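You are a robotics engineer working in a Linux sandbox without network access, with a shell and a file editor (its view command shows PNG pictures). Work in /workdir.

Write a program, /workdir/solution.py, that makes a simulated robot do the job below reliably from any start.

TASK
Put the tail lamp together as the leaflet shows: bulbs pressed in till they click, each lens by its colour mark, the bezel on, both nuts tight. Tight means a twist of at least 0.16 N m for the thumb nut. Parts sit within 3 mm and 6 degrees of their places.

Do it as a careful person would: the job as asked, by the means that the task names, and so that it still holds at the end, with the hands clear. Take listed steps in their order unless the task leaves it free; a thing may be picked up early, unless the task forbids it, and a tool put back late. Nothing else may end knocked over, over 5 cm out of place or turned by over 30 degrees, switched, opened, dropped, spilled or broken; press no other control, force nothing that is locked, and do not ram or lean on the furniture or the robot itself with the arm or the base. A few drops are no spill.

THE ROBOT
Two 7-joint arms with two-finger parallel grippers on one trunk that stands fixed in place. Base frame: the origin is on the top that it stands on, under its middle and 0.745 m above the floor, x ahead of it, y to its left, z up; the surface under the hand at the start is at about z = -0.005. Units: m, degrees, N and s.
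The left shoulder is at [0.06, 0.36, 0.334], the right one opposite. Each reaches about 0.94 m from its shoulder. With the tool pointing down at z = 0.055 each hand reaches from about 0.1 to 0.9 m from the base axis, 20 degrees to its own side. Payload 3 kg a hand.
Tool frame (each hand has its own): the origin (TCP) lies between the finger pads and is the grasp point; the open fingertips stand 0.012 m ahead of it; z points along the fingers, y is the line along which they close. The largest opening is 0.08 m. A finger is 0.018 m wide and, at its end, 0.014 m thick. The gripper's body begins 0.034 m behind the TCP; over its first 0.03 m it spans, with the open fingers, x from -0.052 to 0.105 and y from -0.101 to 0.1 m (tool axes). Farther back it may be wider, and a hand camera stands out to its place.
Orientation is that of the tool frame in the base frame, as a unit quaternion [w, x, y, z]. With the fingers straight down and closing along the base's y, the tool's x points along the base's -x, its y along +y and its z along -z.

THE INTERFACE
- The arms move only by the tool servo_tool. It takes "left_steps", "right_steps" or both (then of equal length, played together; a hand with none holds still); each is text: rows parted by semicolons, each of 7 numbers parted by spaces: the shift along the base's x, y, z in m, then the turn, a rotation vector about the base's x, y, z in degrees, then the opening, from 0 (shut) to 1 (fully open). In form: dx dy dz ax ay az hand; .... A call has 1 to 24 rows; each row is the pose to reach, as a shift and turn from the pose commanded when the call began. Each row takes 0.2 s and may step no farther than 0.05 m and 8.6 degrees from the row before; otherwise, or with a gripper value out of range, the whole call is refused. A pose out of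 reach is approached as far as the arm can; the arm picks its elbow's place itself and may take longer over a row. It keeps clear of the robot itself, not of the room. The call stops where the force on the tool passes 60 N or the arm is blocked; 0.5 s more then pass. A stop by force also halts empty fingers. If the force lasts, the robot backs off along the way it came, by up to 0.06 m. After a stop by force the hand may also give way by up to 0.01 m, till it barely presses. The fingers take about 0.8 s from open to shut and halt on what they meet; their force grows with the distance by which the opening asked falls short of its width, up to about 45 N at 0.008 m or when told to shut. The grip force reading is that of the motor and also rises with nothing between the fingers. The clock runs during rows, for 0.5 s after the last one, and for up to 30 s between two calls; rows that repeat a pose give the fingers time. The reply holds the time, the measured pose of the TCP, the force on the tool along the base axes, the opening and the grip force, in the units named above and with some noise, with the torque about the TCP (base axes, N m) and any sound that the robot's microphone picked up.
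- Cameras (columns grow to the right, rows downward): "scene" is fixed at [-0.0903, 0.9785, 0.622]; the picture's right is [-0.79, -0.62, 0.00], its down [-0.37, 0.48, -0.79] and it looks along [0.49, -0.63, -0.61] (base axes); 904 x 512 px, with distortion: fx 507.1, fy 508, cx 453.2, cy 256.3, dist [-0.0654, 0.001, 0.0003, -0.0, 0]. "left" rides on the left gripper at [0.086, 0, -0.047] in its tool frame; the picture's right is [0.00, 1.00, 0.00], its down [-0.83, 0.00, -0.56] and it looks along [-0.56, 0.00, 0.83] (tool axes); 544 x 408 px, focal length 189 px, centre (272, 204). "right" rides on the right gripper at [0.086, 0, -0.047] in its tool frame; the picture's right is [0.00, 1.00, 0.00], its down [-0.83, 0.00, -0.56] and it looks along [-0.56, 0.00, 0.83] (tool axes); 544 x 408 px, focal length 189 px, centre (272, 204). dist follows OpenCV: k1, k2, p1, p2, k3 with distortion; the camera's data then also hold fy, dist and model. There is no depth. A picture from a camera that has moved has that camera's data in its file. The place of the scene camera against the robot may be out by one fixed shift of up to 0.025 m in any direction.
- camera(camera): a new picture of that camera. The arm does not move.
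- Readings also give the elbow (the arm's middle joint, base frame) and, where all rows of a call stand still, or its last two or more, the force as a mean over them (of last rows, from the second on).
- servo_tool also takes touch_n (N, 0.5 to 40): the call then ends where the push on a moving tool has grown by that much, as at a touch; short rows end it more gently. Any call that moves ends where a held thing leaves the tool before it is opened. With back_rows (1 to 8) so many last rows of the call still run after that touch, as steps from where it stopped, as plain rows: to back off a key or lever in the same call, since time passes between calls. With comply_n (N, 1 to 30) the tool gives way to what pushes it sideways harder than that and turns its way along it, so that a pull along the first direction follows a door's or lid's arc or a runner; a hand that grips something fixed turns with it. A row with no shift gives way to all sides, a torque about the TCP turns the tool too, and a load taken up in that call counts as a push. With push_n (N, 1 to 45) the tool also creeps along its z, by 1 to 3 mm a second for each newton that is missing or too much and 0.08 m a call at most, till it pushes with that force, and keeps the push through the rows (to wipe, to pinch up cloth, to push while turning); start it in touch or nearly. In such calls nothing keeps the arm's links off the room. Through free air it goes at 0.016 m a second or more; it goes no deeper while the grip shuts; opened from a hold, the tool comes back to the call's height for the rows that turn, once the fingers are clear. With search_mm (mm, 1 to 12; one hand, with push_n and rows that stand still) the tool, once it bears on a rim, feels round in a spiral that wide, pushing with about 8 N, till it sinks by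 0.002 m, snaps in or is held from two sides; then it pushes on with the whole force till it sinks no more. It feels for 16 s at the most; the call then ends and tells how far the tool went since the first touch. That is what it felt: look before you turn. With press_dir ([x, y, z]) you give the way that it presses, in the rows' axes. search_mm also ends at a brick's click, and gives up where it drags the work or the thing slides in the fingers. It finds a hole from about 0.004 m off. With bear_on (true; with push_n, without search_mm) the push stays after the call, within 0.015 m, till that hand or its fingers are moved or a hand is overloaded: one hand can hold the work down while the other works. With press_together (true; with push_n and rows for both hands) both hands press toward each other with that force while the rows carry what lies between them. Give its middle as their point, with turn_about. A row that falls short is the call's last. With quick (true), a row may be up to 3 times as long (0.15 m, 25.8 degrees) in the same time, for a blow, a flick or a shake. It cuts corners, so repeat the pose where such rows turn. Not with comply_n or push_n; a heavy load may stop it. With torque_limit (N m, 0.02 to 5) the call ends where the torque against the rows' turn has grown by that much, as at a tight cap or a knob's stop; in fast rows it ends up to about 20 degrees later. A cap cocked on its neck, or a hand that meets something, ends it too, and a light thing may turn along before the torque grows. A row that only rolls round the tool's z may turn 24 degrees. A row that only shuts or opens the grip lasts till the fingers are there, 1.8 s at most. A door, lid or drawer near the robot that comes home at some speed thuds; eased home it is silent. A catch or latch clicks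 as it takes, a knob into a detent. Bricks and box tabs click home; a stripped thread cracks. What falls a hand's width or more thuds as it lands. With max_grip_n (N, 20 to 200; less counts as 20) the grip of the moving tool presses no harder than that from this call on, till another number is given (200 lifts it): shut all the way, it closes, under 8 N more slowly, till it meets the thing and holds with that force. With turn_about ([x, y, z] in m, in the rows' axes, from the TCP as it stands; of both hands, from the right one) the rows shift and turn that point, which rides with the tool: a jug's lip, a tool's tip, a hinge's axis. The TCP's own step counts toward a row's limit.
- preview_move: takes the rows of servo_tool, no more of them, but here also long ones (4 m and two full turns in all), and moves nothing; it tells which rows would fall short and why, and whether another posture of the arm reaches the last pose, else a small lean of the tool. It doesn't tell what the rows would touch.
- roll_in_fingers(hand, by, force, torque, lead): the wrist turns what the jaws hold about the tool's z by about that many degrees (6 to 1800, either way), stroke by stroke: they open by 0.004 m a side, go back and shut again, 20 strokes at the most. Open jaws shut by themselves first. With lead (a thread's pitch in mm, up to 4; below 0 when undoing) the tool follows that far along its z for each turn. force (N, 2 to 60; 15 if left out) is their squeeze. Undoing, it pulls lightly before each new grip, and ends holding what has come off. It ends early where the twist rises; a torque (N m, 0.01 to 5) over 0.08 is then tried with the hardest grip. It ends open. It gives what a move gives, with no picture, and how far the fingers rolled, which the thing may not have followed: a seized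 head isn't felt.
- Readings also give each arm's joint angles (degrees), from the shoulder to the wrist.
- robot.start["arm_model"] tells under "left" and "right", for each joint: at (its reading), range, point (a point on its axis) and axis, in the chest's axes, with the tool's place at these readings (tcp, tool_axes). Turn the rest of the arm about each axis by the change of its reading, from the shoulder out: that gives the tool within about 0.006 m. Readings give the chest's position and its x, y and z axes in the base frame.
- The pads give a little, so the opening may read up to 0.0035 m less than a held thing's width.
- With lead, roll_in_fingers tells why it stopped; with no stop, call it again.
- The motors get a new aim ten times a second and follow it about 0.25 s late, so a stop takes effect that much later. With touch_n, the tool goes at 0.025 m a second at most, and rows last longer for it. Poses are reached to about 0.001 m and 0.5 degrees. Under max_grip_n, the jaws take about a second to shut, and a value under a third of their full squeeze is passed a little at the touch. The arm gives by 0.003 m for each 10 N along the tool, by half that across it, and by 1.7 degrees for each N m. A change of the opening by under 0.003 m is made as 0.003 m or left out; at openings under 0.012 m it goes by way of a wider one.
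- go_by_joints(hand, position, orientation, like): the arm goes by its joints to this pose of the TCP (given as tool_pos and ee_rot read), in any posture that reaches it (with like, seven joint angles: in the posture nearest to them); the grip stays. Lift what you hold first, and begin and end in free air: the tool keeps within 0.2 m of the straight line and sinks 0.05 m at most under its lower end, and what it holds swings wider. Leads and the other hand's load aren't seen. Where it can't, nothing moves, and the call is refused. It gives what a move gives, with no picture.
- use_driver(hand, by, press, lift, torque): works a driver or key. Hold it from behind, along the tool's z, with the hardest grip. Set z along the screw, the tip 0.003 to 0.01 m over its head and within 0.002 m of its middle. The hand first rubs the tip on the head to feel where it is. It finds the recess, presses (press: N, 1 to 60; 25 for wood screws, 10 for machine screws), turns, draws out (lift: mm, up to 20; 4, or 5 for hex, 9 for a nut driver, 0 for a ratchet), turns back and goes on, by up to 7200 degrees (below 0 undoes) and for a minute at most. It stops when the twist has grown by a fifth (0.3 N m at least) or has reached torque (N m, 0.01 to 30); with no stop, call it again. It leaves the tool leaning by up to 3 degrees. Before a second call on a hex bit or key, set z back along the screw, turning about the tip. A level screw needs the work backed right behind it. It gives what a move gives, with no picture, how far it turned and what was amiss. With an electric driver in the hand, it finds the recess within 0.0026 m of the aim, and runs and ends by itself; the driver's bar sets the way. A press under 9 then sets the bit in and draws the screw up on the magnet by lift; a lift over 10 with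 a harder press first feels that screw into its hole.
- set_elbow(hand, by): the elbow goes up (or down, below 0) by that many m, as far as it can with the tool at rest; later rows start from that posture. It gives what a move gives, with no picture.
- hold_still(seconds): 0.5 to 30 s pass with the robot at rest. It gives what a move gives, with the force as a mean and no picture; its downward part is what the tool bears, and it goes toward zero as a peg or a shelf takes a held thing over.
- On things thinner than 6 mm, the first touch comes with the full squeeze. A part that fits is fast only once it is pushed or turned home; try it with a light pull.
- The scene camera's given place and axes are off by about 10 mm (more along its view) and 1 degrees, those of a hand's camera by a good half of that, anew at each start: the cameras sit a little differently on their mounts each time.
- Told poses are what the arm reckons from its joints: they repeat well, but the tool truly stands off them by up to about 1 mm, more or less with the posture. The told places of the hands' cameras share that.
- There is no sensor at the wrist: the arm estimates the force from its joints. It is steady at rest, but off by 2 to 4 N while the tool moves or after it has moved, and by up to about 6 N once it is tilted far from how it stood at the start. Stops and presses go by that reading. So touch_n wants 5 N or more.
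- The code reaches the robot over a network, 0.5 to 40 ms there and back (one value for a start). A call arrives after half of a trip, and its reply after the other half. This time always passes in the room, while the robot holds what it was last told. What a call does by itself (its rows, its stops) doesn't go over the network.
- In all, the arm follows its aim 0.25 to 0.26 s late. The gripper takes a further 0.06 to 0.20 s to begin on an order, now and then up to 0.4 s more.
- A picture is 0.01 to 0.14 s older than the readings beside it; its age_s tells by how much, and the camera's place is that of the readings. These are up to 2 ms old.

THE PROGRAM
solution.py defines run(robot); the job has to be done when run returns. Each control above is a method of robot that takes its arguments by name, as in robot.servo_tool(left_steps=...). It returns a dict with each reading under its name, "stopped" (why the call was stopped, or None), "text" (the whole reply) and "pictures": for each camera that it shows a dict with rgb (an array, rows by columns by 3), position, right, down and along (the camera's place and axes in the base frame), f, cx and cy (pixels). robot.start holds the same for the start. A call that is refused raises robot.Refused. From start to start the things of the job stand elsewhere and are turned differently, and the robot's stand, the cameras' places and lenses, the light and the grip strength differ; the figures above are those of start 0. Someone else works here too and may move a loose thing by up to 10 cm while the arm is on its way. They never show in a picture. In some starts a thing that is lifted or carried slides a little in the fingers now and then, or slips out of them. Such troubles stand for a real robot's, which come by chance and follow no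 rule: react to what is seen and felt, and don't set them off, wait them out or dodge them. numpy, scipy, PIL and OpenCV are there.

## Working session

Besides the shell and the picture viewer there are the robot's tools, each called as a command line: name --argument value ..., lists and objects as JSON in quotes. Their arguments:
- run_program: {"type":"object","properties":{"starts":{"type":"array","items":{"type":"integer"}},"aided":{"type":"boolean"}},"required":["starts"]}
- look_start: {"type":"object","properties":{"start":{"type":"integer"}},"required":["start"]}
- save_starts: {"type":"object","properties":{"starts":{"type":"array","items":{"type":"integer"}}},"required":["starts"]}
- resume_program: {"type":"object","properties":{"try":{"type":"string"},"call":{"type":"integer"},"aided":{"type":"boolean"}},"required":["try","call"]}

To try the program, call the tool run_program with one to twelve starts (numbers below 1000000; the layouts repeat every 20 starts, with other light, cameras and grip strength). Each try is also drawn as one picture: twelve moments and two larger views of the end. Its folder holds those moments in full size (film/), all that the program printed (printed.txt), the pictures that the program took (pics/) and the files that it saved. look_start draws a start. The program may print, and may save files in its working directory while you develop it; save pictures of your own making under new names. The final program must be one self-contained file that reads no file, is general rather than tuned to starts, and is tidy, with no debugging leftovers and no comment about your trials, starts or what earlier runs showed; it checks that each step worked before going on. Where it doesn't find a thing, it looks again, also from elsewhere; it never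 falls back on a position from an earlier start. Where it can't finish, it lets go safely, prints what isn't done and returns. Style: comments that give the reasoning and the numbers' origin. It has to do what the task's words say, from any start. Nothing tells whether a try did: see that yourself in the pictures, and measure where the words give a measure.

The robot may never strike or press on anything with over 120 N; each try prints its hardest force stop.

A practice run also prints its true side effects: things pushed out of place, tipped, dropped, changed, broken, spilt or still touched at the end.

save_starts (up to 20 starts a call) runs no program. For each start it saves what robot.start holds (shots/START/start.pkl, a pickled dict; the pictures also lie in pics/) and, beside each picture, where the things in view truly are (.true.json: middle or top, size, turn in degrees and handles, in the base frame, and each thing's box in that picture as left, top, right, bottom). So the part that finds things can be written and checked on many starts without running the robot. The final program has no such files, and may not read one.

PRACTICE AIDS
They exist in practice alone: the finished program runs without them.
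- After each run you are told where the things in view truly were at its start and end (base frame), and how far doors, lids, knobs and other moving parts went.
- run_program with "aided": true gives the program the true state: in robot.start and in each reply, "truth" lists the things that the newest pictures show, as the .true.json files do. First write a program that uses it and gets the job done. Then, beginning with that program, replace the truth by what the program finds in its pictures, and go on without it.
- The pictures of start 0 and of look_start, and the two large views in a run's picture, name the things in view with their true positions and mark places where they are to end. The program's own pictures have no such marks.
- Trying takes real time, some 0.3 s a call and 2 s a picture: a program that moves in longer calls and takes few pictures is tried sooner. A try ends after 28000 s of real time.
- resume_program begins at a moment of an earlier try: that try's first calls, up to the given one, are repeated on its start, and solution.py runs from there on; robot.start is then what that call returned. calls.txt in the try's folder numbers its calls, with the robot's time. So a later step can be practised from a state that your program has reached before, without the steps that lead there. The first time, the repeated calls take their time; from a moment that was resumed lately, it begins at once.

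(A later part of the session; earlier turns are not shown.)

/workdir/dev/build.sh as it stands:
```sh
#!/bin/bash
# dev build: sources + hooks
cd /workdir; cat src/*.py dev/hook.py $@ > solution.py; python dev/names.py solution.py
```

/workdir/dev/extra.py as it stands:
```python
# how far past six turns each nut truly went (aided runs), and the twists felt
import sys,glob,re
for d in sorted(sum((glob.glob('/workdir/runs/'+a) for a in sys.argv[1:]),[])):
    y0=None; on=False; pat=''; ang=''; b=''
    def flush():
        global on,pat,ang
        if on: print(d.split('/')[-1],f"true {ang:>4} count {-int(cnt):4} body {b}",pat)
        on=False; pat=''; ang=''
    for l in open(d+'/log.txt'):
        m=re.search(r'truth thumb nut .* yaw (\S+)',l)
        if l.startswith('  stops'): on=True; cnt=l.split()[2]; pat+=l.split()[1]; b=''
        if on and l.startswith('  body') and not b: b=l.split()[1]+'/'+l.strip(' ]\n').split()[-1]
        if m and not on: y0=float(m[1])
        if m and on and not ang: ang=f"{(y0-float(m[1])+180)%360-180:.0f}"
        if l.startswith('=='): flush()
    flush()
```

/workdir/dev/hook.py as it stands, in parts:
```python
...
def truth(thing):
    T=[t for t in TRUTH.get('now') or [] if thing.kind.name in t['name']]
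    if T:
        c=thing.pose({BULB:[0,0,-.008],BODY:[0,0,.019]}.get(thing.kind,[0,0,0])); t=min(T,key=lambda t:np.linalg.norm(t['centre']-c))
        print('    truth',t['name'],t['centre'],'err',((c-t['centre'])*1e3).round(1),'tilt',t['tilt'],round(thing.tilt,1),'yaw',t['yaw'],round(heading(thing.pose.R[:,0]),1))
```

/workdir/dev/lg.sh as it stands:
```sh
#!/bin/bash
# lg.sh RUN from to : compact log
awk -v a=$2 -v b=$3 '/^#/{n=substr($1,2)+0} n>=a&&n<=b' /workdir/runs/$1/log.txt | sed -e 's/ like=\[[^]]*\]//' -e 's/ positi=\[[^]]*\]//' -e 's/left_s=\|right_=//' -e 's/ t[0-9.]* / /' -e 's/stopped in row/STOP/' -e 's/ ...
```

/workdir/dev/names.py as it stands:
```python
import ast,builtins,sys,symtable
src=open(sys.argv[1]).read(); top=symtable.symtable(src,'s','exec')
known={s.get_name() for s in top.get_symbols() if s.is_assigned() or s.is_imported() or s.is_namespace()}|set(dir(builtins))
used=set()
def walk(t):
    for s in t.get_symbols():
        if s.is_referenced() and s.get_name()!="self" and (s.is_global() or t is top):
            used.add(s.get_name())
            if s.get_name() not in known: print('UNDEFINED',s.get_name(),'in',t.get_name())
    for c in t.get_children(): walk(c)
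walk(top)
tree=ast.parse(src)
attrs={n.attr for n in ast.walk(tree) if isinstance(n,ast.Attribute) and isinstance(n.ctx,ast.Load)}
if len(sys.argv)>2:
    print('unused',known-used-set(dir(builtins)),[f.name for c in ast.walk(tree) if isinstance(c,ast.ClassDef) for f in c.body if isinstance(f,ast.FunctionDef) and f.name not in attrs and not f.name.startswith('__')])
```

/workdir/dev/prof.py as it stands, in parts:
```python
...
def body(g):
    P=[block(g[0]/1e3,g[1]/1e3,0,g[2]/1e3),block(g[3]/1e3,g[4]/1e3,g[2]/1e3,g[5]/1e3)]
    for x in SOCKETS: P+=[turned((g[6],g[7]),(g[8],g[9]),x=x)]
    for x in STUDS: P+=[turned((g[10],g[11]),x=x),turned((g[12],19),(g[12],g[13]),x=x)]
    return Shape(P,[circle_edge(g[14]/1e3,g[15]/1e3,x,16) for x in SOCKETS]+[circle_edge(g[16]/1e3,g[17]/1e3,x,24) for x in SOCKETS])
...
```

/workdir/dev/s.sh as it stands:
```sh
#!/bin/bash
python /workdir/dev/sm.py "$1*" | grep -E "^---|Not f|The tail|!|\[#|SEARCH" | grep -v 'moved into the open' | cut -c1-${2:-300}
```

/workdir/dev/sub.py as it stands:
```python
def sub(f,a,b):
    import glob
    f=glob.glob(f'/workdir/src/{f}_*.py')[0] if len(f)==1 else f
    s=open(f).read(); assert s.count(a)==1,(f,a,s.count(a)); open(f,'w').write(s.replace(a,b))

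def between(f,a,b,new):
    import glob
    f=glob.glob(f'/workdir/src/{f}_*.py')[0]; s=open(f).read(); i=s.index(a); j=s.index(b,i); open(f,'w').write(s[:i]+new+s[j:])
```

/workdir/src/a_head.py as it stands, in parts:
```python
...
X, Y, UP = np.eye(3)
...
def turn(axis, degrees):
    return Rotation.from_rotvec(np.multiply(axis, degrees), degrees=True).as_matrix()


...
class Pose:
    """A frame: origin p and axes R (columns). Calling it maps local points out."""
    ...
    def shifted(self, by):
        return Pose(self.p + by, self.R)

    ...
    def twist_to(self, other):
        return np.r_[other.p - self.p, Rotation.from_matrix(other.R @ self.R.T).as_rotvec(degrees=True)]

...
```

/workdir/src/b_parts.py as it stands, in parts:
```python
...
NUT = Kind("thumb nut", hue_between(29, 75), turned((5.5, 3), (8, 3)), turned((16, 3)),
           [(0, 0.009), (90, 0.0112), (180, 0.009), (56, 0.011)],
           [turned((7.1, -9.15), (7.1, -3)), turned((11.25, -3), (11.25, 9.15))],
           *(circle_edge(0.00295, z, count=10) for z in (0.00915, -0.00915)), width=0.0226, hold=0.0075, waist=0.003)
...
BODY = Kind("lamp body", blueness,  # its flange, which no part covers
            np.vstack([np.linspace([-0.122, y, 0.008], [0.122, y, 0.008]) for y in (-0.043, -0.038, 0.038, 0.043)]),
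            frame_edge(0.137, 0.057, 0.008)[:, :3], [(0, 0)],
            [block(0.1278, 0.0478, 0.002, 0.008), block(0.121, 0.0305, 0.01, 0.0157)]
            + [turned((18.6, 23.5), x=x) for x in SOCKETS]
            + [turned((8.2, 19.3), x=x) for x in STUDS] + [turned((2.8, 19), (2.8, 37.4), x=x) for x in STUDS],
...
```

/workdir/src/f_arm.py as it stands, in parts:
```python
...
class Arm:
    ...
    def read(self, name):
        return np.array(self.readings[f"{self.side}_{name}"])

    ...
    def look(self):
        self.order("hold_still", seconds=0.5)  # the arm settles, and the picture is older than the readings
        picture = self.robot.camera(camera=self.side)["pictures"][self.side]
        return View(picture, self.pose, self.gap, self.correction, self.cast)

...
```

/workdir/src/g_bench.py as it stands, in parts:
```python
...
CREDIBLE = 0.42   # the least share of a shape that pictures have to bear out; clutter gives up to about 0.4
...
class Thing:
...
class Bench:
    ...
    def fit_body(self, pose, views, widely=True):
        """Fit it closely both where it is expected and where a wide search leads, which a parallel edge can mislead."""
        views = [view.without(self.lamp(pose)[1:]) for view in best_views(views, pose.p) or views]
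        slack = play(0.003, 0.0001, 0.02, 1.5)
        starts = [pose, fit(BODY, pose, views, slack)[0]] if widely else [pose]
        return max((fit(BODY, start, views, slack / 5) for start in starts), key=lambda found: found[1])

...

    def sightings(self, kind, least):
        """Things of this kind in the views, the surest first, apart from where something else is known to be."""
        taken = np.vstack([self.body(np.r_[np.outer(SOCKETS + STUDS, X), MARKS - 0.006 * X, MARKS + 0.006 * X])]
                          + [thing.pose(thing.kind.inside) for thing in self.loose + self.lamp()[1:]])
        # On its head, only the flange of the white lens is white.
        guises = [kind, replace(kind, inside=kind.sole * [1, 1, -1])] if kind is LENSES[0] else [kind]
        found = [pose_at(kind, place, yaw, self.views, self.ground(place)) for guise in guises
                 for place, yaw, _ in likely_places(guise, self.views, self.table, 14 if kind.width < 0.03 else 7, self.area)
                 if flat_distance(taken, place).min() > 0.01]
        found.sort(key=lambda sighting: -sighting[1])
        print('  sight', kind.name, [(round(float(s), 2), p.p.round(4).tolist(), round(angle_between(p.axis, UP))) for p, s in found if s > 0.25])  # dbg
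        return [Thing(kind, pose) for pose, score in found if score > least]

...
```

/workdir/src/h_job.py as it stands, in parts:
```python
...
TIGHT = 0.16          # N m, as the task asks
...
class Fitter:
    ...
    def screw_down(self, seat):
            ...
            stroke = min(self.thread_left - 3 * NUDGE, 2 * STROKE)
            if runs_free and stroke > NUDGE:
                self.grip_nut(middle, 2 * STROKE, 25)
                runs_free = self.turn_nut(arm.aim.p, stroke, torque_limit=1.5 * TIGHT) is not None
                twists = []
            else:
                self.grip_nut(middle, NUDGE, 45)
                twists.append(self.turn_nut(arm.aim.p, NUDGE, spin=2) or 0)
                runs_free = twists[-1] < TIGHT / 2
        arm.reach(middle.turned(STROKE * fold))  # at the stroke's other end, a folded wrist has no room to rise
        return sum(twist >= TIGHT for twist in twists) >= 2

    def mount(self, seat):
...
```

run_program --starts '[311,312,314,319,320,321]'

```text
start 311: the program ran to its end; ended at 1635 s after 1043 calls; force stops 0; side effects: none; picture: runs/072_start311/film.png
truly, at the start (base frame, m): lamp body middle [0.283, 0.148, 0.018], turned 22.0 degrees; orange lens middle [0.357, 0.359, 0.027], turned -85.0 degrees; red lens middle [0.343, 0.528, 0.027], turned -85.0 degrees; white lens middle [0.36, 0.444, 0.027], turned -85.0 degrees; chrome bezel middle [0.329, -0.208, 0.014], turned 2.0 degrees; pearl bulb middle [0.285, 0.555, 0.015], turned 28.0 degrees; pearl bulb middle [0.254, 0.499, 0.015], turned -52.0 degrees; pearl bulb middle [0.298, 0.388, 0.015], turned 59.0 degrees; thumb nut middle [0.236, 0.318, 0.012], turned -57.0 degrees; thumb nut middle [0.312, -0.284, 0.012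], turned -88.0 degrees; tail lamp leaflet middle [0.586, 0.053, 0.132], turned -85.0 degrees; black parts tray middle [0.31, 0.44, 0.006], turned -85.0 degrees
truly, at the end (base frame, m): lamp body middle [0.283, 0.148, 0.018], turned 22.0 degrees; orange lens middle [0.232, 0.128, 0.039], turned -174.0 degrees; red lens middle [0.284, 0.148, 0.039], turned 166.0 degrees; white lens middle [0.335, 0.169, 0.039], turned 163.0 degrees; chrome bezel middle [0.283, 0.149, 0.022], turned -158.0 degrees; thumb nut middle [0.384, 0.189, 0.035], turned -18.0 degrees; thumb nut middle [0.183, 0.108, 0.035], turned 21.0 degrees; red t-shirt middle [0.354, -0.472, 0.028], its own corners (two of the hem, then the upper outer ends) [[0.376, -0.482, 0.005], [0.346, -0.47, 0.056], [0.253, -0.48, 0.004], [0.449, -0.462, 0.004]], the middle of its top edge [0.255, -0.394, 0.007], 23% lying open; shallow basket middle [0.354, -0.459, 0.024], turned 5.0 degrees; black parts tray middle [0.31, 0.44, 0.006], turned -85.0 degrees
calls 1043 shots 122 cpu 69

start 312: the program ran to its end; ended at 1464 s after 930 calls; force stops 0; side effects: none; picture: runs/072_start312/film.png
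truly, at the start (base frame, m): lamp body middle [0.29, 0.156, 0.018], turned -138.0 degrees; orange lens middle [0.31, 0.464, 0.026], turned -88.0 degrees; red lens middle [0.304, 0.634, 0.026], turned -88.0 degrees; white lens middle [0.317, 0.549, 0.026], turned -88.0 degrees; chrome bezel middle [0.337, -0.109, 0.014], turned 2.0 degrees; pearl bulb middle [0.142, 0.602, 0.014], turned -132.0 degrees; pearl bulb middle [0.181, 0.559, 0.014], turned 77.0 degrees; pearl bulb middle [0.229, 0.531, 0.014], turned 127.0 degrees; thumb nut middle [0.223, 0.349, 0.008], turned 131.0 degrees; thumb nut middle [0.319, -0.184, 0.012], turned -88.0 degrees; tail lamp leaflet middle [0.568, 0.21, 0.131], turned -84.0 degrees; black parts tray middle [0.338, -0.139, 0.006], turned -88.0 degrees; black parts tray middle [0.267, 0.547, 0.006], turned -88.0 degrees
truly, at the end (base frame, m): lamp body middle [0.289, 0.156, 0.018], turned -137.0 degrees; orange lens middle [0.33, 0.194, 0.038], turned 97.0 degrees; red lens middle [0.289, 0.156, 0.038], turned 3.0 degrees; white lens middle [0.248, 0.118, 0.038], turned 163.0 degrees; chrome bezel middle [0.289, 0.156, 0.022], turned -138.0 degrees; thumb nut middle [0.209, 0.083, 0.035], turned -102.0 degrees; thumb nut middle [0.369, 0.229, 0.035], turned -137.0 degrees; black parts tray middle [0.266, 0.547, 0.006], turned -88.0 degrees; red t-shirt middle [0.344, -0.378, 0.028], its own corners (two of the hem, then the upper outer ends) [[0.367, -0.386, 0.004], [0.337, -0.375, 0.055], [0.244, -0.387, 0.004], [0.439, -0.365, 0.004]], the middle of its top edge [0.244, -0.301, 0.006], 23% lying open; shallow basket middle [0.344, -0.365, 0.024], turned 6.0 degrees
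calls 930 shots 91 cpu 55

start 314: the program ran to its end; ended at 1110 s after 711 calls; force stops 0; side effects: none; picture: runs/072_start314/film.png
truly, at the start (base frame, m): lamp body middle [0.362, 0.235, 0.014], turned -78.0 degrees; orange lens middle [0.43, 0.452, 0.023], turned -94.0 degrees; red lens middle [0.441, 0.621, 0.023], turned -94.0 degrees; white lens middle [0.446, 0.536, 0.023], turned -94.0 degrees; chrome bezel middle [0.382, -0.107, 0.01], turned 1.0 degrees; pearl bulb middle [0.312, 0.625, 0.01], turned -135.0 degrees; pearl bulb middle [0.376, 0.554, 0.01], turned -18.0 degrees; pearl bulb middle [0.339, 0.507, 0.02], turned -94.0 degrees; thumb nut middle [0.271, 0.438, 0.008], turned 153.0 degrees; thumb nut middle [0.363, -0.183, 0.008], turned -89.0 degrees; black parts tray middle [0.396, 0.539, 0.002], turned -94.0 degrees; red t-shirt middle [0.308, -0.37, 0.024], its own corners (two of the hem, then the upper outer ends) [[0.329, -0.383, 0.001], [0.301, -0.367, 0.052], [0.208, -0.363, 0.0], [0.404, -0.373, 0.0]], the middle of its top edge [0.222, -0.279, 0.003], 23% lying open
truly, at the end (base frame, m): lamp body middle [0.362, 0.236, 0.014], turned -79.0 degrees; orange lens middle [0.351, 0.29, 0.035], turned 45.0 degrees; red lens middle [0.362, 0.235, 0.035], turned -123.0 degrees; white lens middle [0.373, 0.18, 0.035], turned -155.0 degrees; chrome bezel middle [0.362, 0.235, 0.018], turned 101.0 degrees; thumb nut middle [0.383, 0.13, 0.031], turned -85.0 degrees; thumb nut middle [0.34, 0.341, 0.031], turned 104.0 degrees; black parts tray middle [0.396, 0.539, 0.002], turned -94.0 degrees; red t-shirt middle [0.308, -0.37, 0.024], its own corners (two of the hem, then the upper outer ends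) [[0.329, -0.383, 0.001], [0.301, -0.367, 0.052], [0.208, -0.363, 0.0], [0.404, -0.373, 0.0]], the middle of its top edge [0.222, -0.279, 0.003], 23% lying open; shallow basket middle [0.311, -0.357, 0.02], turned -4.0 degrees
calls 711 shots 64 cpu 34

start 319: the program ran to its end; ended at 1172 s after 760 calls; force stops 0; side effects: none; picture: runs/072_start319/film.png
truly, at the start (base frame, m): lamp body middle [0.324, 0.169, 0.011], turned -129.0 degrees; orange lens middle [0.449, 0.381, 0.02], turned -94.0 degrees; red lens middle [0.461, 0.551, 0.02], turned -94.0 degrees; white lens middle [0.465, 0.466, 0.02], turned -94.0 degrees; chrome bezel middle [0.362, -0.181, 0.007], turned -10.0 degrees; pearl bulb middle [0.314, 0.581, 0.007], turned -74.0 degrees; pearl bulb middle [0.3, 0.467, 0.007], turned 161.0 degrees; pearl bulb middle [0.358, 0.438, 0.017], turned -94.0 degrees; thumb nut middle [0.353, 0.375, 0.005], turned -94.0 degrees; thumb nut middle [0.329, -0.251, 0.005], turned -100.0 degrees; black parts tray middle [0.415, 0.469, -0.001], turned -94.0 degrees; black parts tray middle [0.357, -0.211, -0.001], turned -100.0 degrees
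truly, at the end (base frame, m): lamp body middle [0.327, 0.148, 0.011], turned -175.0 degrees; orange lens middle [0.382, 0.153, 0.032], turned 140.0 degrees; red lens middle [0.326, 0.148, 0.032], turned 140.0 degrees; white lens middle [0.271, 0.143, 0.032], turned 122.0 degrees; chrome bezel middle [0.326, 0.149, 0.015], turned 5.0 degrees; thumb nut middle [0.219, 0.138, 0.028], turned 136.0 degrees; thumb nut middle [0.434, 0.158, 0.028], turned 179.0 degrees; red t-shirt middle [0.297, -0.44, 0.021], its own corners (two of the hem, then the upper outer ends) [[0.317, -0.453, -0.002], [0.29, -0.435, 0.049], [0.197, -0.427, -0.003], [0.393, -0.447, -0.003]], the middle of its top edge [0.215, -0.344, 0.0], 23% lying open; black parts tray middle [0.415, 0.469, -0.001], turned -94.0 degrees; shallow basket middle [0.3, -0.427, 0.017], turned -6.0 degrees
calls 760 shots 78 cpu 40

start 320: the program ran to its end; ended at 1392 s after 892 calls; force stops 0; side effects: none; picture: runs/072_start320/film.png
truly, at the start (base frame, m): lamp body middle [0.313, 0.262, 0.014], turned -58.0 degrees; orange lens middle [0.332, 0.55, 0.023], turned -86.0 degrees; red lens middle [0.32, 0.719, 0.023], turned -86.0 degrees; white lens middle [0.336, 0.635, 0.023], turned -86.0 degrees; chrome bezel middle [0.392, -0.019, 0.01], turned 3.0 degrees; pearl bulb middle [0.2, 0.724, 0.01], turned -59.0 degrees; pearl bulb middle [0.281, 0.657, 0.01], turned -15.0 degrees; pearl bulb middle [0.173, 0.62, 0.01], turned 32.0 degrees; thumb nut middle [0.238, 0.53, 0.008], turned -86.0 degrees; thumb nut middle [0.377, -0.095, 0.008], turned -87.0 degrees; tail lamp leaflet middle [0.558, 0.289, 0.128], turned -89.0 degrees; black parts tray middle [0.394, -0.049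, 0.002], turned -87.0 degrees; black parts tray middle [0.286, 0.632, 0.002], turned -86.0 degrees
truly, at the end (base frame, m): lamp body middle [0.332, 0.262, 0.014], turned -66.0 degrees; orange lens middle [0.309, 0.314, 0.035], turned 67.0 degrees; red lens middle [0.332, 0.262, 0.035], turned -22.0 degrees; white lens middle [0.355, 0.211, 0.035], turned -152.0 degrees; chrome bezel middle [0.332, 0.262, 0.018], turned 114.0 degrees; thumb nut middle [0.376, 0.164, 0.031], turned 73.0 degrees; thumb nut middle [0.288, 0.361, 0.031], turned 115.0 degrees; black parts tray middle [0.286, 0.632, 0.002], turned -86.0 degrees; tail lamp leaflet middle [0.558, 0.289, 0.128], turned -89.0 degrees; red t-shirt middle [0.32, -0.281, 0.024], its own corners (two of the hem, then the upper outer ends) [[0.343, -0.29, 0.001], [0.313, -0.278, 0.052], [0.22, -0.287, 0.0], [0.416, -0.271, 0.0]], the middle of its top edge [0.223, -0.202, 0.003], 23% lying open
calls 892 shots 76 cpu 47

start 321: the program ran to its end; ended at 1347 s after 846 calls; force stops 0; side effects: none; picture: runs/072_start321/film.png
truly, at the start (base frame, m): lamp body middle [0.275, 0.348, 0.01], turned 146.0 degrees; orange lens middle [0.341, 0.556, 0.019], turned -83.0 degrees; red lens middle [0.322, 0.725, 0.019], turned -83.0 degrees; white lens middle [0.341, 0.642, 0.019], turned -83.0 degrees; chrome bezel middle [0.375, -0.016, 0.006], turned 8.0 degrees; pearl bulb middle [0.251, 0.719, 0.007], turned -129.0 degrees; pearl bulb middle [0.198, 0.668, 0.007], turned 43.0 degrees; pearl bulb middle [0.18, 0.606, 0.007], turned 54.0 degrees; thumb nut middle [0.248, 0.532, 0.004], turned -83.0 degrees; thumb nut middle [0.365, -0.093, 0.004], turned -82.0 degrees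; tail lamp leaflet middle [0.575, 0.305, 0.124], turned -81.0 degrees; black parts tray middle [0.379, -0.046, -0.002], turned -82.0 degrees; black parts tray middle [0.291, 0.636, -0.002], turned -83.0 degrees
truly, at the end (base frame, m): lamp body middle [0.315, 0.348, 0.01], turned 114.0 degrees; orange lens middle [0.338, 0.298, 0.031], turned 77.0 degrees; red lens middle [0.315, 0.348, 0.031], turned -21.0 degrees; white lens middle [0.292, 0.4, 0.031], turned 29.0 degrees; chrome bezel middle [0.315, 0.349, 0.014], turned -66.0 degrees; thumb nut middle [0.271, 0.447, 0.027], turned -115.0 degrees; thumb nut middle [0.359, 0.25, 0.027], turned -65.0 degrees; black parts tray middle [0.291, 0.636, -0.002], turned -83.0 degrees; tail lamp leaflet middle [0.575, 0.305, 0.124], turned -81.0 degrees
calls 846 shots 68 cpu 34
```

```bash
cd /workdir && python dev/extra.py '072*' | sed 's/true *count/count/'; dev/s.sh 072 | grep -v '^thumb: [^#]*$'
```

```text
072_start311 count   40 body 0.86/-0.2 .......................0,-4,13,-10,20,15,11,37,40,25,
072_start311 count   27 body 0.89/0.3 ..!-1,............!0,........-1,2,6,20,36,38,18,12,
072_start312 count   16 body 0.83/0.2 .......................7,6,17,14,42,42,
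072_start312 count   21 body 0.96/-0.1 .........!2,..............8,-6,20,15,34,44,31,
072_start314 count   23 body 0.82/-0.2 .....!-2,.......!-1,..........1,6,14,17,29,33,40,
072_start314 count   33 body 0.82/0. .........!-1,..............6,6,15,29,17,3,24,19,36,
072_start319 count   28 body 0.27/-0.7 .................!-1,.!0,.....5,4,14,13,43,14,21,15,
072_start319 count   41 body 0.13/-0.1 ......!1,...!0,......!7,..!-4,....-1,-5,5,28,18,6,12,27,31,21,
072_start320 count   35 body 0.84/-0.1 !.!0,!1,.....!2,........!11,0,.!-5,......1,3,4,20,15,33,28,9,16,
072_start320 count   33 body 0.87/0.2 !....!-2,.....!1,.....!0,...!3,...1,6,12,12,16,23,19,26,40,
072_start321 count   33 body 0.83/-0.2 .......................-3,-3,8,17,13,10,13,33,44,
072_start321 count   41 body 0.83/-0.1 ....!-5,............!3,......-3,6,-4,3,15,21,40,27,18,10,
--- 072_start311
thumb: g-3.2 r0.18 [#709 LEFT TOOL] !#709 the left arm was stopped on its way.
thumb: F0/5.0 !#732 the thumb nut is out of reach.
thumb: F0/5.6 !#754 the thumb nut is out of reach.
thumb: F0/7.3 g6.4 r0.43 !#862 the thumb nut had toppled.
The tail lamp is assembled.
--- 072_start312
bulb: F1/1.1 g6.6 r0.42 h96 h63[0.9, -0.1, 6.3, -8.3, -1.1] h70[1.2, 0.4, 8.7, -7.6, 0.7] s13.3 s13.2 SEARCH[2.8, 1.3, 0.2] click41.2 F78/1.4
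orang: fo0.04 !#305 the orange lens is not where it was.
thumb: g6.6M r0.16 [#682 reach] !#682 the left hand was held up on its way.
The tail lamp is assembled.
--- 072_start314
The tail lamp is assembled.
--- 072_start319
The tail lamp is assembled.
--- 072_start320
bulb: fo0.26 !#198 the bulb is not where it was.
The tail lamp is assembled.
--- 072_start321
The tail lamp is assembled.
```

```bash
cd /workdir && python - <<'EOF'
exec(open('dev/sub.py').read())
sub('g','''    def sightings(self, kind, least):''','''    def has_swung(self, view, pivot):
        """Whether the view shows the body swung clockwise round the pivot, by over 4 degrees; if so, follow it."""
        swung = (Pose(pivot, turn(UP, -by)) * self.body.shifted(-pivot) for by in range(13))
        pose, support = max((self.fit_body(pose, [view], widely=False) for pose in swung), key=lambda found: found[1])
        print('  swung', round(support, 2), round(self.body.twist_to(pose)[5], 1))  # dbg
        truth(Thing(BODY, pose))  # dbg
        truth(Thing(NUT, Pose(pivot)))  # dbg
        if support < CREDIBLE or self.body.twist_to(pose)[5] > -4:
            return False
        self.body = pose
        return True

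    def sightings(self, kind, least):''')
sub('h','''                runs_free = twists[-1] < TIGHT / 2
''','''                runs_free = twists[-1] < TIGHT / 2
                if max(twists) > TIGHT / 2 and self.bench.has_swung(arm.look(), middle.p):
                    break
''')
EOF
dev/build.sh
cat > dev/sw.py <<'EOF'
import sys,glob,re
for d in sorted(sum((glob.glob('/workdir/runs/'+a) for a in sys.argv[1:]),[])):
    out=''; on=False; n0=b0=None; b=None
    for l in open(d+'/log.txt'):
        w=l.split()
        if l.startswith('  stops'):
            on=True
            if ',' in w[1] and int(w[2])<40: out+=' '+w[1]
        m=re.search(r'truth lamp body .* yaw (\S+)',l)
        if m: b=float(m[1]); b0=b0 if on else b
        m=re.search(r'truth thumb nut .* yaw (\S+)',l)
        if m and not on: n0=float(m[1])
        if m and on: out+=f"T{(n0-float(m[1])-(b0-b)+180)%360-180:.0f}/{(b0-b+180)%360-180:.0f}"
        if l.startswith('  swung'): out+=f'[{w[1]} {-float(w[2])}]'
        if l.startswith(('==','The tail','Not f')):
            if on: print(d[-12:],out)
            on=False; out=''
EOF
```

```text
(no output)
```

run_program --starts '[319,309,318,404]' --aided true

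```text
start 319: the program ran to its end; ended at 1213 s after 795 calls; force stops 0; side effects: none; picture: runs/073_start319/film.png
truly, at the start (base frame, m): lamp body middle [0.324, 0.169, 0.011], turned -129.0 degrees; orange lens middle [0.449, 0.381, 0.02], turned -94.0 degrees; red lens middle [0.461, 0.551, 0.02], turned -94.0 degrees; white lens middle [0.465, 0.466, 0.02], turned -94.0 degrees; chrome bezel middle [0.362, -0.181, 0.007], turned -10.0 degrees; pearl bulb middle [0.314, 0.581, 0.007], turned -74.0 degrees; pearl bulb middle [0.3, 0.467, 0.007], turned 161.0 degrees; pearl bulb middle [0.358, 0.438, 0.017], turned -94.0 degrees; thumb nut middle [0.353, 0.375, 0.005], turned -94.0 degrees; thumb nut middle [0.329, -0.251, 0.005], turned -100.0 degrees; black parts tray middle [0.415, 0.469, -0.001], turned -94.0 degrees; black parts tray middle [0.357, -0.211, -0.001], turned -100.0 degrees
truly, at the end (base frame, m): lamp body middle [0.326, 0.165, 0.011], turned -143.0 degrees; orange lens middle [0.37, 0.199, 0.032], turned 161.0 degrees; red lens middle [0.325, 0.165, 0.032], turned 172.0 degrees; white lens middle [0.281, 0.131, 0.032], turned 151.0 degrees; chrome bezel middle [0.325, 0.165, 0.015], turned 37.0 degrees; thumb nut middle [0.239, 0.1, 0.028], turned 165.0 degrees; thumb nut middle [0.412, 0.23, 0.028], turned -147.0 degrees; red t-shirt middle [0.297, -0.44, 0.021], its own corners (two of the hem, then the upper outer ends) [[0.317, -0.453, -0.002], [0.29, -0.435, 0.049], [0.197, -0.427, -0.003], [0.393, -0.447, -0.003]], the middle of its top edge [0.215, -0.344, 0.0], 23% lying open; black parts tray middle [0.415, 0.469, -0.001], turned -94.0 degrees; shallow basket middle [0.3, -0.427, 0.017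], turned -6.0 degrees
calls 795 shots 89 cpu 47

start 309: the program ran to its end; ended at 1371 s after 906 calls; force stops 0; side effects: none; picture: runs/073_start309/film.png
truly, at the start (base frame, m): lamp body middle [0.312, 0.223, 0.015], turned 44.0 degrees; orange lens middle [0.314, 0.548, 0.024], turned -82.0 degrees; red lens middle [0.291, 0.716, 0.024], turned -82.0 degrees; white lens middle [0.312, 0.633, 0.024], turned -82.0 degrees; chrome bezel middle [0.323, -0.033, 0.011], turned 11.0 degrees; pearl bulb middle [0.207, 0.688, 0.012], turned 7.0 degrees; pearl bulb middle [0.204, 0.649, 0.021], turned -82.0 degrees; pearl bulb middle [0.245, 0.599, 0.012], turned 115.0 degrees; thumb nut middle [0.243, 0.457, 0.005], turned -6.0 degrees; thumb nut middle [0.318, -0.11, 0.009], turned -79.0 degrees; tail lamp leaflet middle [0.577, 0.242, 0.129], turned -80.0 degrees; black parts tray middle [0.263, 0.626, 0.003], turned -82.0 degrees; black parts tray middle [0.329, -0.062, 0.003], turned -79.0 degrees
truly, at the end (base frame, m): lamp body middle [0.304, 0.223, 0.015], turned 38.0 degrees; orange lens middle [0.26, 0.189, 0.036], turned 173.0 degrees; red lens middle [0.304, 0.223, 0.036], turned -96.0 degrees; white lens middle [0.348, 0.257, 0.036], turned -45.0 degrees; chrome bezel middle [0.304, 0.223, 0.019], turned -142.0 degrees; thumb nut middle [0.389, 0.289, 0.032], turned -48.0 degrees; thumb nut middle [0.219, 0.157, 0.032], turned 60.0 degrees; black parts tray middle [0.263, 0.627, 0.003], turned -82.0 degrees; red t-shirt middle [0.366, -0.297, 0.025], its own corners (two of the hem, then the upper outer ends) [[0.388, -0.305, 0.002], [0.358, -0.295, 0.053], [0.266, -0.309, 0.001], [0.46, -0.282, 0.001]],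 the middle of its top edge [0.263, -0.224, 0.004], 23% lying open
calls 906 shots 92 cpu 56

start 318: the program ran to its end; ended at 1257 s after 818 calls; force stops 0; side effects: none; picture: runs/073_start318/film.png
truly, at the start (base frame, m): lamp body middle [0.312, 0.223, 0.011], turned 112.0 degrees; orange lens middle [0.405, 0.474, 0.019], turned -92.0 degrees; red lens middle [0.411, 0.644, 0.019], turned -92.0 degrees; white lens middle [0.418, 0.559, 0.019], turned -92.0 degrees; chrome bezel middle [0.38, -0.081, 0.007], turned -3.0 degrees; pearl bulb middle [0.283, 0.646, 0.007], turned -119.0 degrees; pearl bulb middle [0.363, 0.55, 0.007], turned -97.0 degrees; pearl bulb middle [0.339, 0.5, 0.007], turned -24.0 degrees; thumb nut middle [0.31, 0.464, 0.005], turned -92.0 degrees; thumb nut middle [0.356, -0.154, 0.005], turned -93.0 degrees; black parts tray middle [0.368, 0.561, -0.001], turned -92.0 degrees; tail lamp leaflet middle [0.606, 0.203, 0.124], turned -92.0 degrees; red t-shirt middle [0.307, -0.351, 0.021], its own corners (two of the hem, then the upper outer ends) [[0.329, -0.363, -0.003], [0.3, -0.347, 0.048], [0.207, -0.347, -0.003], [0.403, -0.351, -0.003]], the middle of its top edge [0.219, -0.262, -0.001], 23% lying open
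truly, at the end (base frame, m): lamp body middle [0.319, 0.221, 0.011], turned 97.0 degrees; orange lens middle [0.325, 0.166, 0.031], turned -136.0 degrees; red lens middle [0.319, 0.222, 0.031], turned 54.0 degrees; white lens middle [0.312, 0.277, 0.031], turned 23.0 degrees; chrome bezel middle [0.319, 0.221, 0.015], turned -84.0 degrees; thumb nut middle [0.306, 0.329, 0.028], turned -138.0 degrees; thumb nut middle [0.331, 0.114, 0.028], turned -79.0 degrees; black parts tray middle [0.368, 0.561, -0.001], turned -92.0 degrees; red t-shirt middle [0.307, -0.351, 0.021], its own corners (two of the hem, then the upper outer ends) [[0.329, -0.363, -0.003], [0.3, -0.347, 0.048], [0.207, -0.347, -0.003], [0.403, -0.351, -0.003]], the middle of its top edge [0.219, -0.262, -0.001], 23% lying open; shallow basket middle [0.309, -0.338, 0.017], turned -2.0 degrees
calls 818 shots 80 cpu 38

start 404: the program ran to its end; ended at 1207 s after 768 calls; force stops 0; side effects: none; picture: runs/073_start404/film.png
truly, at the start (base frame, m): lamp body middle [0.323, 0.175, 0.012], turned 51.0 degrees; orange lens middle [0.385, 0.409, 0.02], turned -88.0 degrees; red lens middle [0.38, 0.579, 0.02], turned -88.0 degrees; white lens middle [0.392, 0.494, 0.02], turned -88.0 degrees; chrome bezel middle [0.336, -0.155, 0.008], turned 1.0 degrees; pearl bulb middle [0.264, 0.57, 0.008], turned 87.0 degrees; pearl bulb middle [0.3, 0.54, 0.008], turned 146.0 degrees; pearl bulb middle [0.232, 0.51, 0.008], turned 134.0 degrees; thumb nut middle [0.245, 0.389, 0.006], turned 25.0 degrees; tail lamp leaflet middle [0.603, 0.068, 0.125], turned -90.0 degrees; black parts tray middle [0.342, 0.493, 0.0], turned -88.0 degrees; black parts tray middle [0.336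, -0.185, 0.0], turned -89.0 degrees
truly, at the end (base frame, m): lamp body middle [0.323, 0.175, 0.012], turned 51.0 degrees; orange lens middle [0.288, 0.131, 0.032], turned -177.0 degrees; red lens middle [0.324, 0.174, 0.032], turned -168.0 degrees; white lens middle [0.358, 0.218, 0.032], turned 162.0 degrees; chrome bezel middle [0.324, 0.175, 0.016], turned 51.0 degrees; thumb nut middle [0.391, 0.259, 0.029], turned 23.0 degrees; thumb nut middle [0.256, 0.09, 0.029], turned -131.0 degrees; black parts tray middle [0.342, 0.493, 0.0], turned -88.0 degrees; red t-shirt middle [0.338, -0.421, 0.022], its own corners (two of the hem, then the upper outer ends) [[0.36, -0.431, -0.002], [0.331, -0.418, 0.049], [0.238, -0.423, -0.002], [0.434, -0.415, -0.002]], the middle of its top edge [0.244, -0.338, 0.0], 23% lying open; shallow basket middle [0.339, -0.408, 0.018], turned 2.0 degrees
calls 768 shots 75 cpu 35
```

```bash
cd /workdir && python dev/sw.py '073*'; dev/s.sh 073 | grep -v '^thumb: [^#]*$'; dev/lg.sh 072_start311 700 712 200; grep -E "sight thumb" runs/072_start311/log.txt; dev/lg.sh 072_start312 678 683 300
```

```text
073_start309  -2, 10,[0.65 -0.2]T-4/0 10,[0.63 -0.1]T2/0 16,[0.69 -0.0]T4/0 7,[0.73 -0.0]T5/0 -6,[0.74 -0.0]T4/0 22,[0.71 -0.1]T8/0 5,[0.7 5.1]T9/5T9/5T9/5
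073_start309  -6, 8, 8, -4, 13,[0.66 1.2]T10/1 23,[0.63 6.0]T10/6T10/6
073_start318  3, 4, 18,[0.84 0.3]T5/0 33,[0.9 0.8]T10/0 36,[0.88 5.0]T11/4T11/4
073_start318  17,[0.68 -0.1]T-10/0 15,[0.83 0.2]T-4/0 9,[0.8 0.3]T1/0 14,[0.86 0.1]T6/0 22,[0.8 0.0]T8/0 -10,[0.85 0.1]T8/0 27,[0.8 0.8]T9/0 28,[0.82 1.9]T11/2 20,[0.76 6.8]T13/6T13/6
073_start319  -2, 5, 23,[0.61 -0.0]T4/0 17,[0.69 0.4]T9/0 39,[0.68 1.4]T13/1 2,[0.64 6.2]T14/6T14/6
073_start319  1, -3, -4, 13,[0.68 0.2]T8/0 25,[0.66 0.3]T10/0 28,[0.64 0.3]T11/0 26,[0.67 3.0]T13/3 21,[0.66 8.3]T14/8T14/8T14/8
073_start404  -4, 8, 9,[0.45 0.1]T5/0 26,[0.76 -0.0]T11/0 33,[0.72 0.1]T16/0 51,[0.72 0.1]T20/0 43,[0.8 -0.2]T23/0T23/0
073_start404  2, -2, 22,[0.62 0.0]T1/0 19,[0.6 0.0]T6/0 30,[0.63 -0.0]T11/0 39,[0.65 0.0]T13/0 19,[0.64 -0.0]T13/0T13/0
--- 073_start309
Not finished: 1 thumb nut not felt to be tight.
--- 073_start318
The tail lamp is assembled.
--- 073_start319
white: g6.6 r0.42 [#315 LEFT TOOL] !#315 the white lens has slipped out of the fingers.
The tail lamp is assembled.
--- 073_start404
The tail lamp is assembled.
#700 l 4x[0.0814 -0.0198 0.0359 0 0 0 0] -> [0.3176 0.297 0.1202] F[-0.1 0.9 -0.3] Tz-0.22 g0.0222/29.3 q[77 14 -72 151 -150 -28 -62]  
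#701 go_by l -> [0.2232 0.1509 0.1197] F[1.0 -0.2 -0.8] Tz-0.19 g0.022/27.9 q[103 10 -57 150 -161 -26 -49]  
#702 go_by l -> [0.1999 0.0884 0.1148] F[0.4 1.2 -0.5] Tz-0.17 g0.022/27.8 q[96 7 -49 152 -138 -20 -48]  
#703 go_by l -> [0.2043 0.0386 0.122] F[0.3 0.1 0.2] Tz-0.29 g0.022/27.7 q[90 4 -42 155 -115 -13 -48]  
#704 go_by l -> [0.2264 0.0108 0.1312] F[1.0 0.7 -1.7] Tz-0.33 g0.022/27.6 q[81 2 -33 158 -89 -6 -50]  
#705 go_by l -> [0.2539 0.009 0.1369] F[0.4 0.6 -0.7] Tz-0.17 g0.022/28.0 q[81 -1 -31 160 -70 1 -46]  
#706 go_by l -> [0.2738 0.0285 0.137] F[0.3 -0.7 -0.8] Tz-0.17 g0.022/28.3 q[66 -4 -16 163 -46 7 -47]  
#707 go_by l -> [0.2786 0.061 0.1312] F[0.2 0.6 -0.4] Tz-0.22 g0.022/27.7 q[58 -6 -6 165 -23 14 -45]  
#708 go_by l -> [0.2659 0.0965 0.123] F[0.1 0.4 -1.1] Tz-0.2 g0.022/27.2 q[52 -9 1 168 0 21 -44]  
#709 go_by l -> [0.3326 0.1642 0.1242] F[0.5 0.4 0.1] Tz-0.21 g0.0125/0.0 q[34 -9 2 168 1 21 -104] stopped (left hand): the held thing left the tool; the comma 
Setback: the left arm was stopped on its way.
#711 l 1x[-0.0005 0.0004 0.0008 0.04 -0.11 -0 0] -> [0.3326 0.165 0.1252] F[-0.5 -0.2 -0.6] Tz-0.26 g0.0/46.5 q[34 -10 2 168 1 21 -104]  
#712 go_by l -> [0.2255 0.7013 0.2401] F[1.4 -0.1 -0.6] Tz-0.18 g0.0/47.0 q[-63 -7 0 138 -1 73 -3]  
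  sight thumb nut [(0.8, [0.3113, -0.2834, 0.0124], 0), (0.76, [0.2361, 0.3176, 0.0123], 0)]
  sight thumb nut [(0.76, [0.312, -0.2835, 0.0124], 0), (0.73, [0.2359, 0.3172, 0.0123], 0)]
  sight thumb nut [(0.85, [0.3119, -0.2832, 0.0123], 0), (0.74, [0.236, 0.3173, 0.0123], 0)]
  sight thumb nut [(0.75, [0.2358, 0.3175, 0.0123], 0)]
  sight thumb nut [(0.52, [0.2418, 0.2844, 0.0106], 90)]
  sight thumb nut [(0.64, [0.2422, 0.284, 0.0106], 90)]
  sight thumb nut [(0.6, [0.2421, 0.2842, 0.0106], 90)]
  sight thumb nut [(0.66, [0.2286, -0.033, 0.0106], 90)]
  sight thumb nut [(0.82, [0.3674, -0.0208, 0.0084], 0)]
#678 l 1x[0 0 0 0 0 0 0] max_gr=30 -> [0.2241 0.3488 0.0148] F[1.9 -0.6 -0.7] Tz0.15 g0.0231/26.6 q[29 27 -33 159 -137 -14 -65] 
#679 l 3x[0 0 0.0579 0 0 0 0] -> [0.2231 0.3492 0.073] F[1.7 1.2 -1.3] Tz0.09 g0.0231/26.7 q[54 20 -55 160 -151 -24 -49] 
  spot 0.08889983970839724
#680 l 4x[0.1003 -0.0069 0.047 -4.45 -12.22 0 0] -> [0.3244 0.3424 0.1203] F[0.2 0.0 -2.4] Tz0.05 g0.0231/26.3 q[60 11 -63 150 -157 -26 -43] 
#681 go_by l -> [0.2672 0.5261 0.1205] F[0.3 -1.5 -2.2] Tz0.13 g0.0231/26.9 q[11 10 -55 150 -162 -26 24] 
#682 l 2x[0.0431 0.0345 -0.005 -12.96 1.07 -0 0] -> [0.2917 0.5457 0.1163] F[1.5 0.2 -2.2] Tz0.27 g0.0231/27.2 q[-31 14 -15 140 -164 -33 26]  left hand out of reach, approached as far as the arm can: row 2 (row 2: joint 5, 6 at its end (1 is at the shoulder); short by 0.024 m and 6.0 degrees)
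Setback: the left hand was held up on its way.
```

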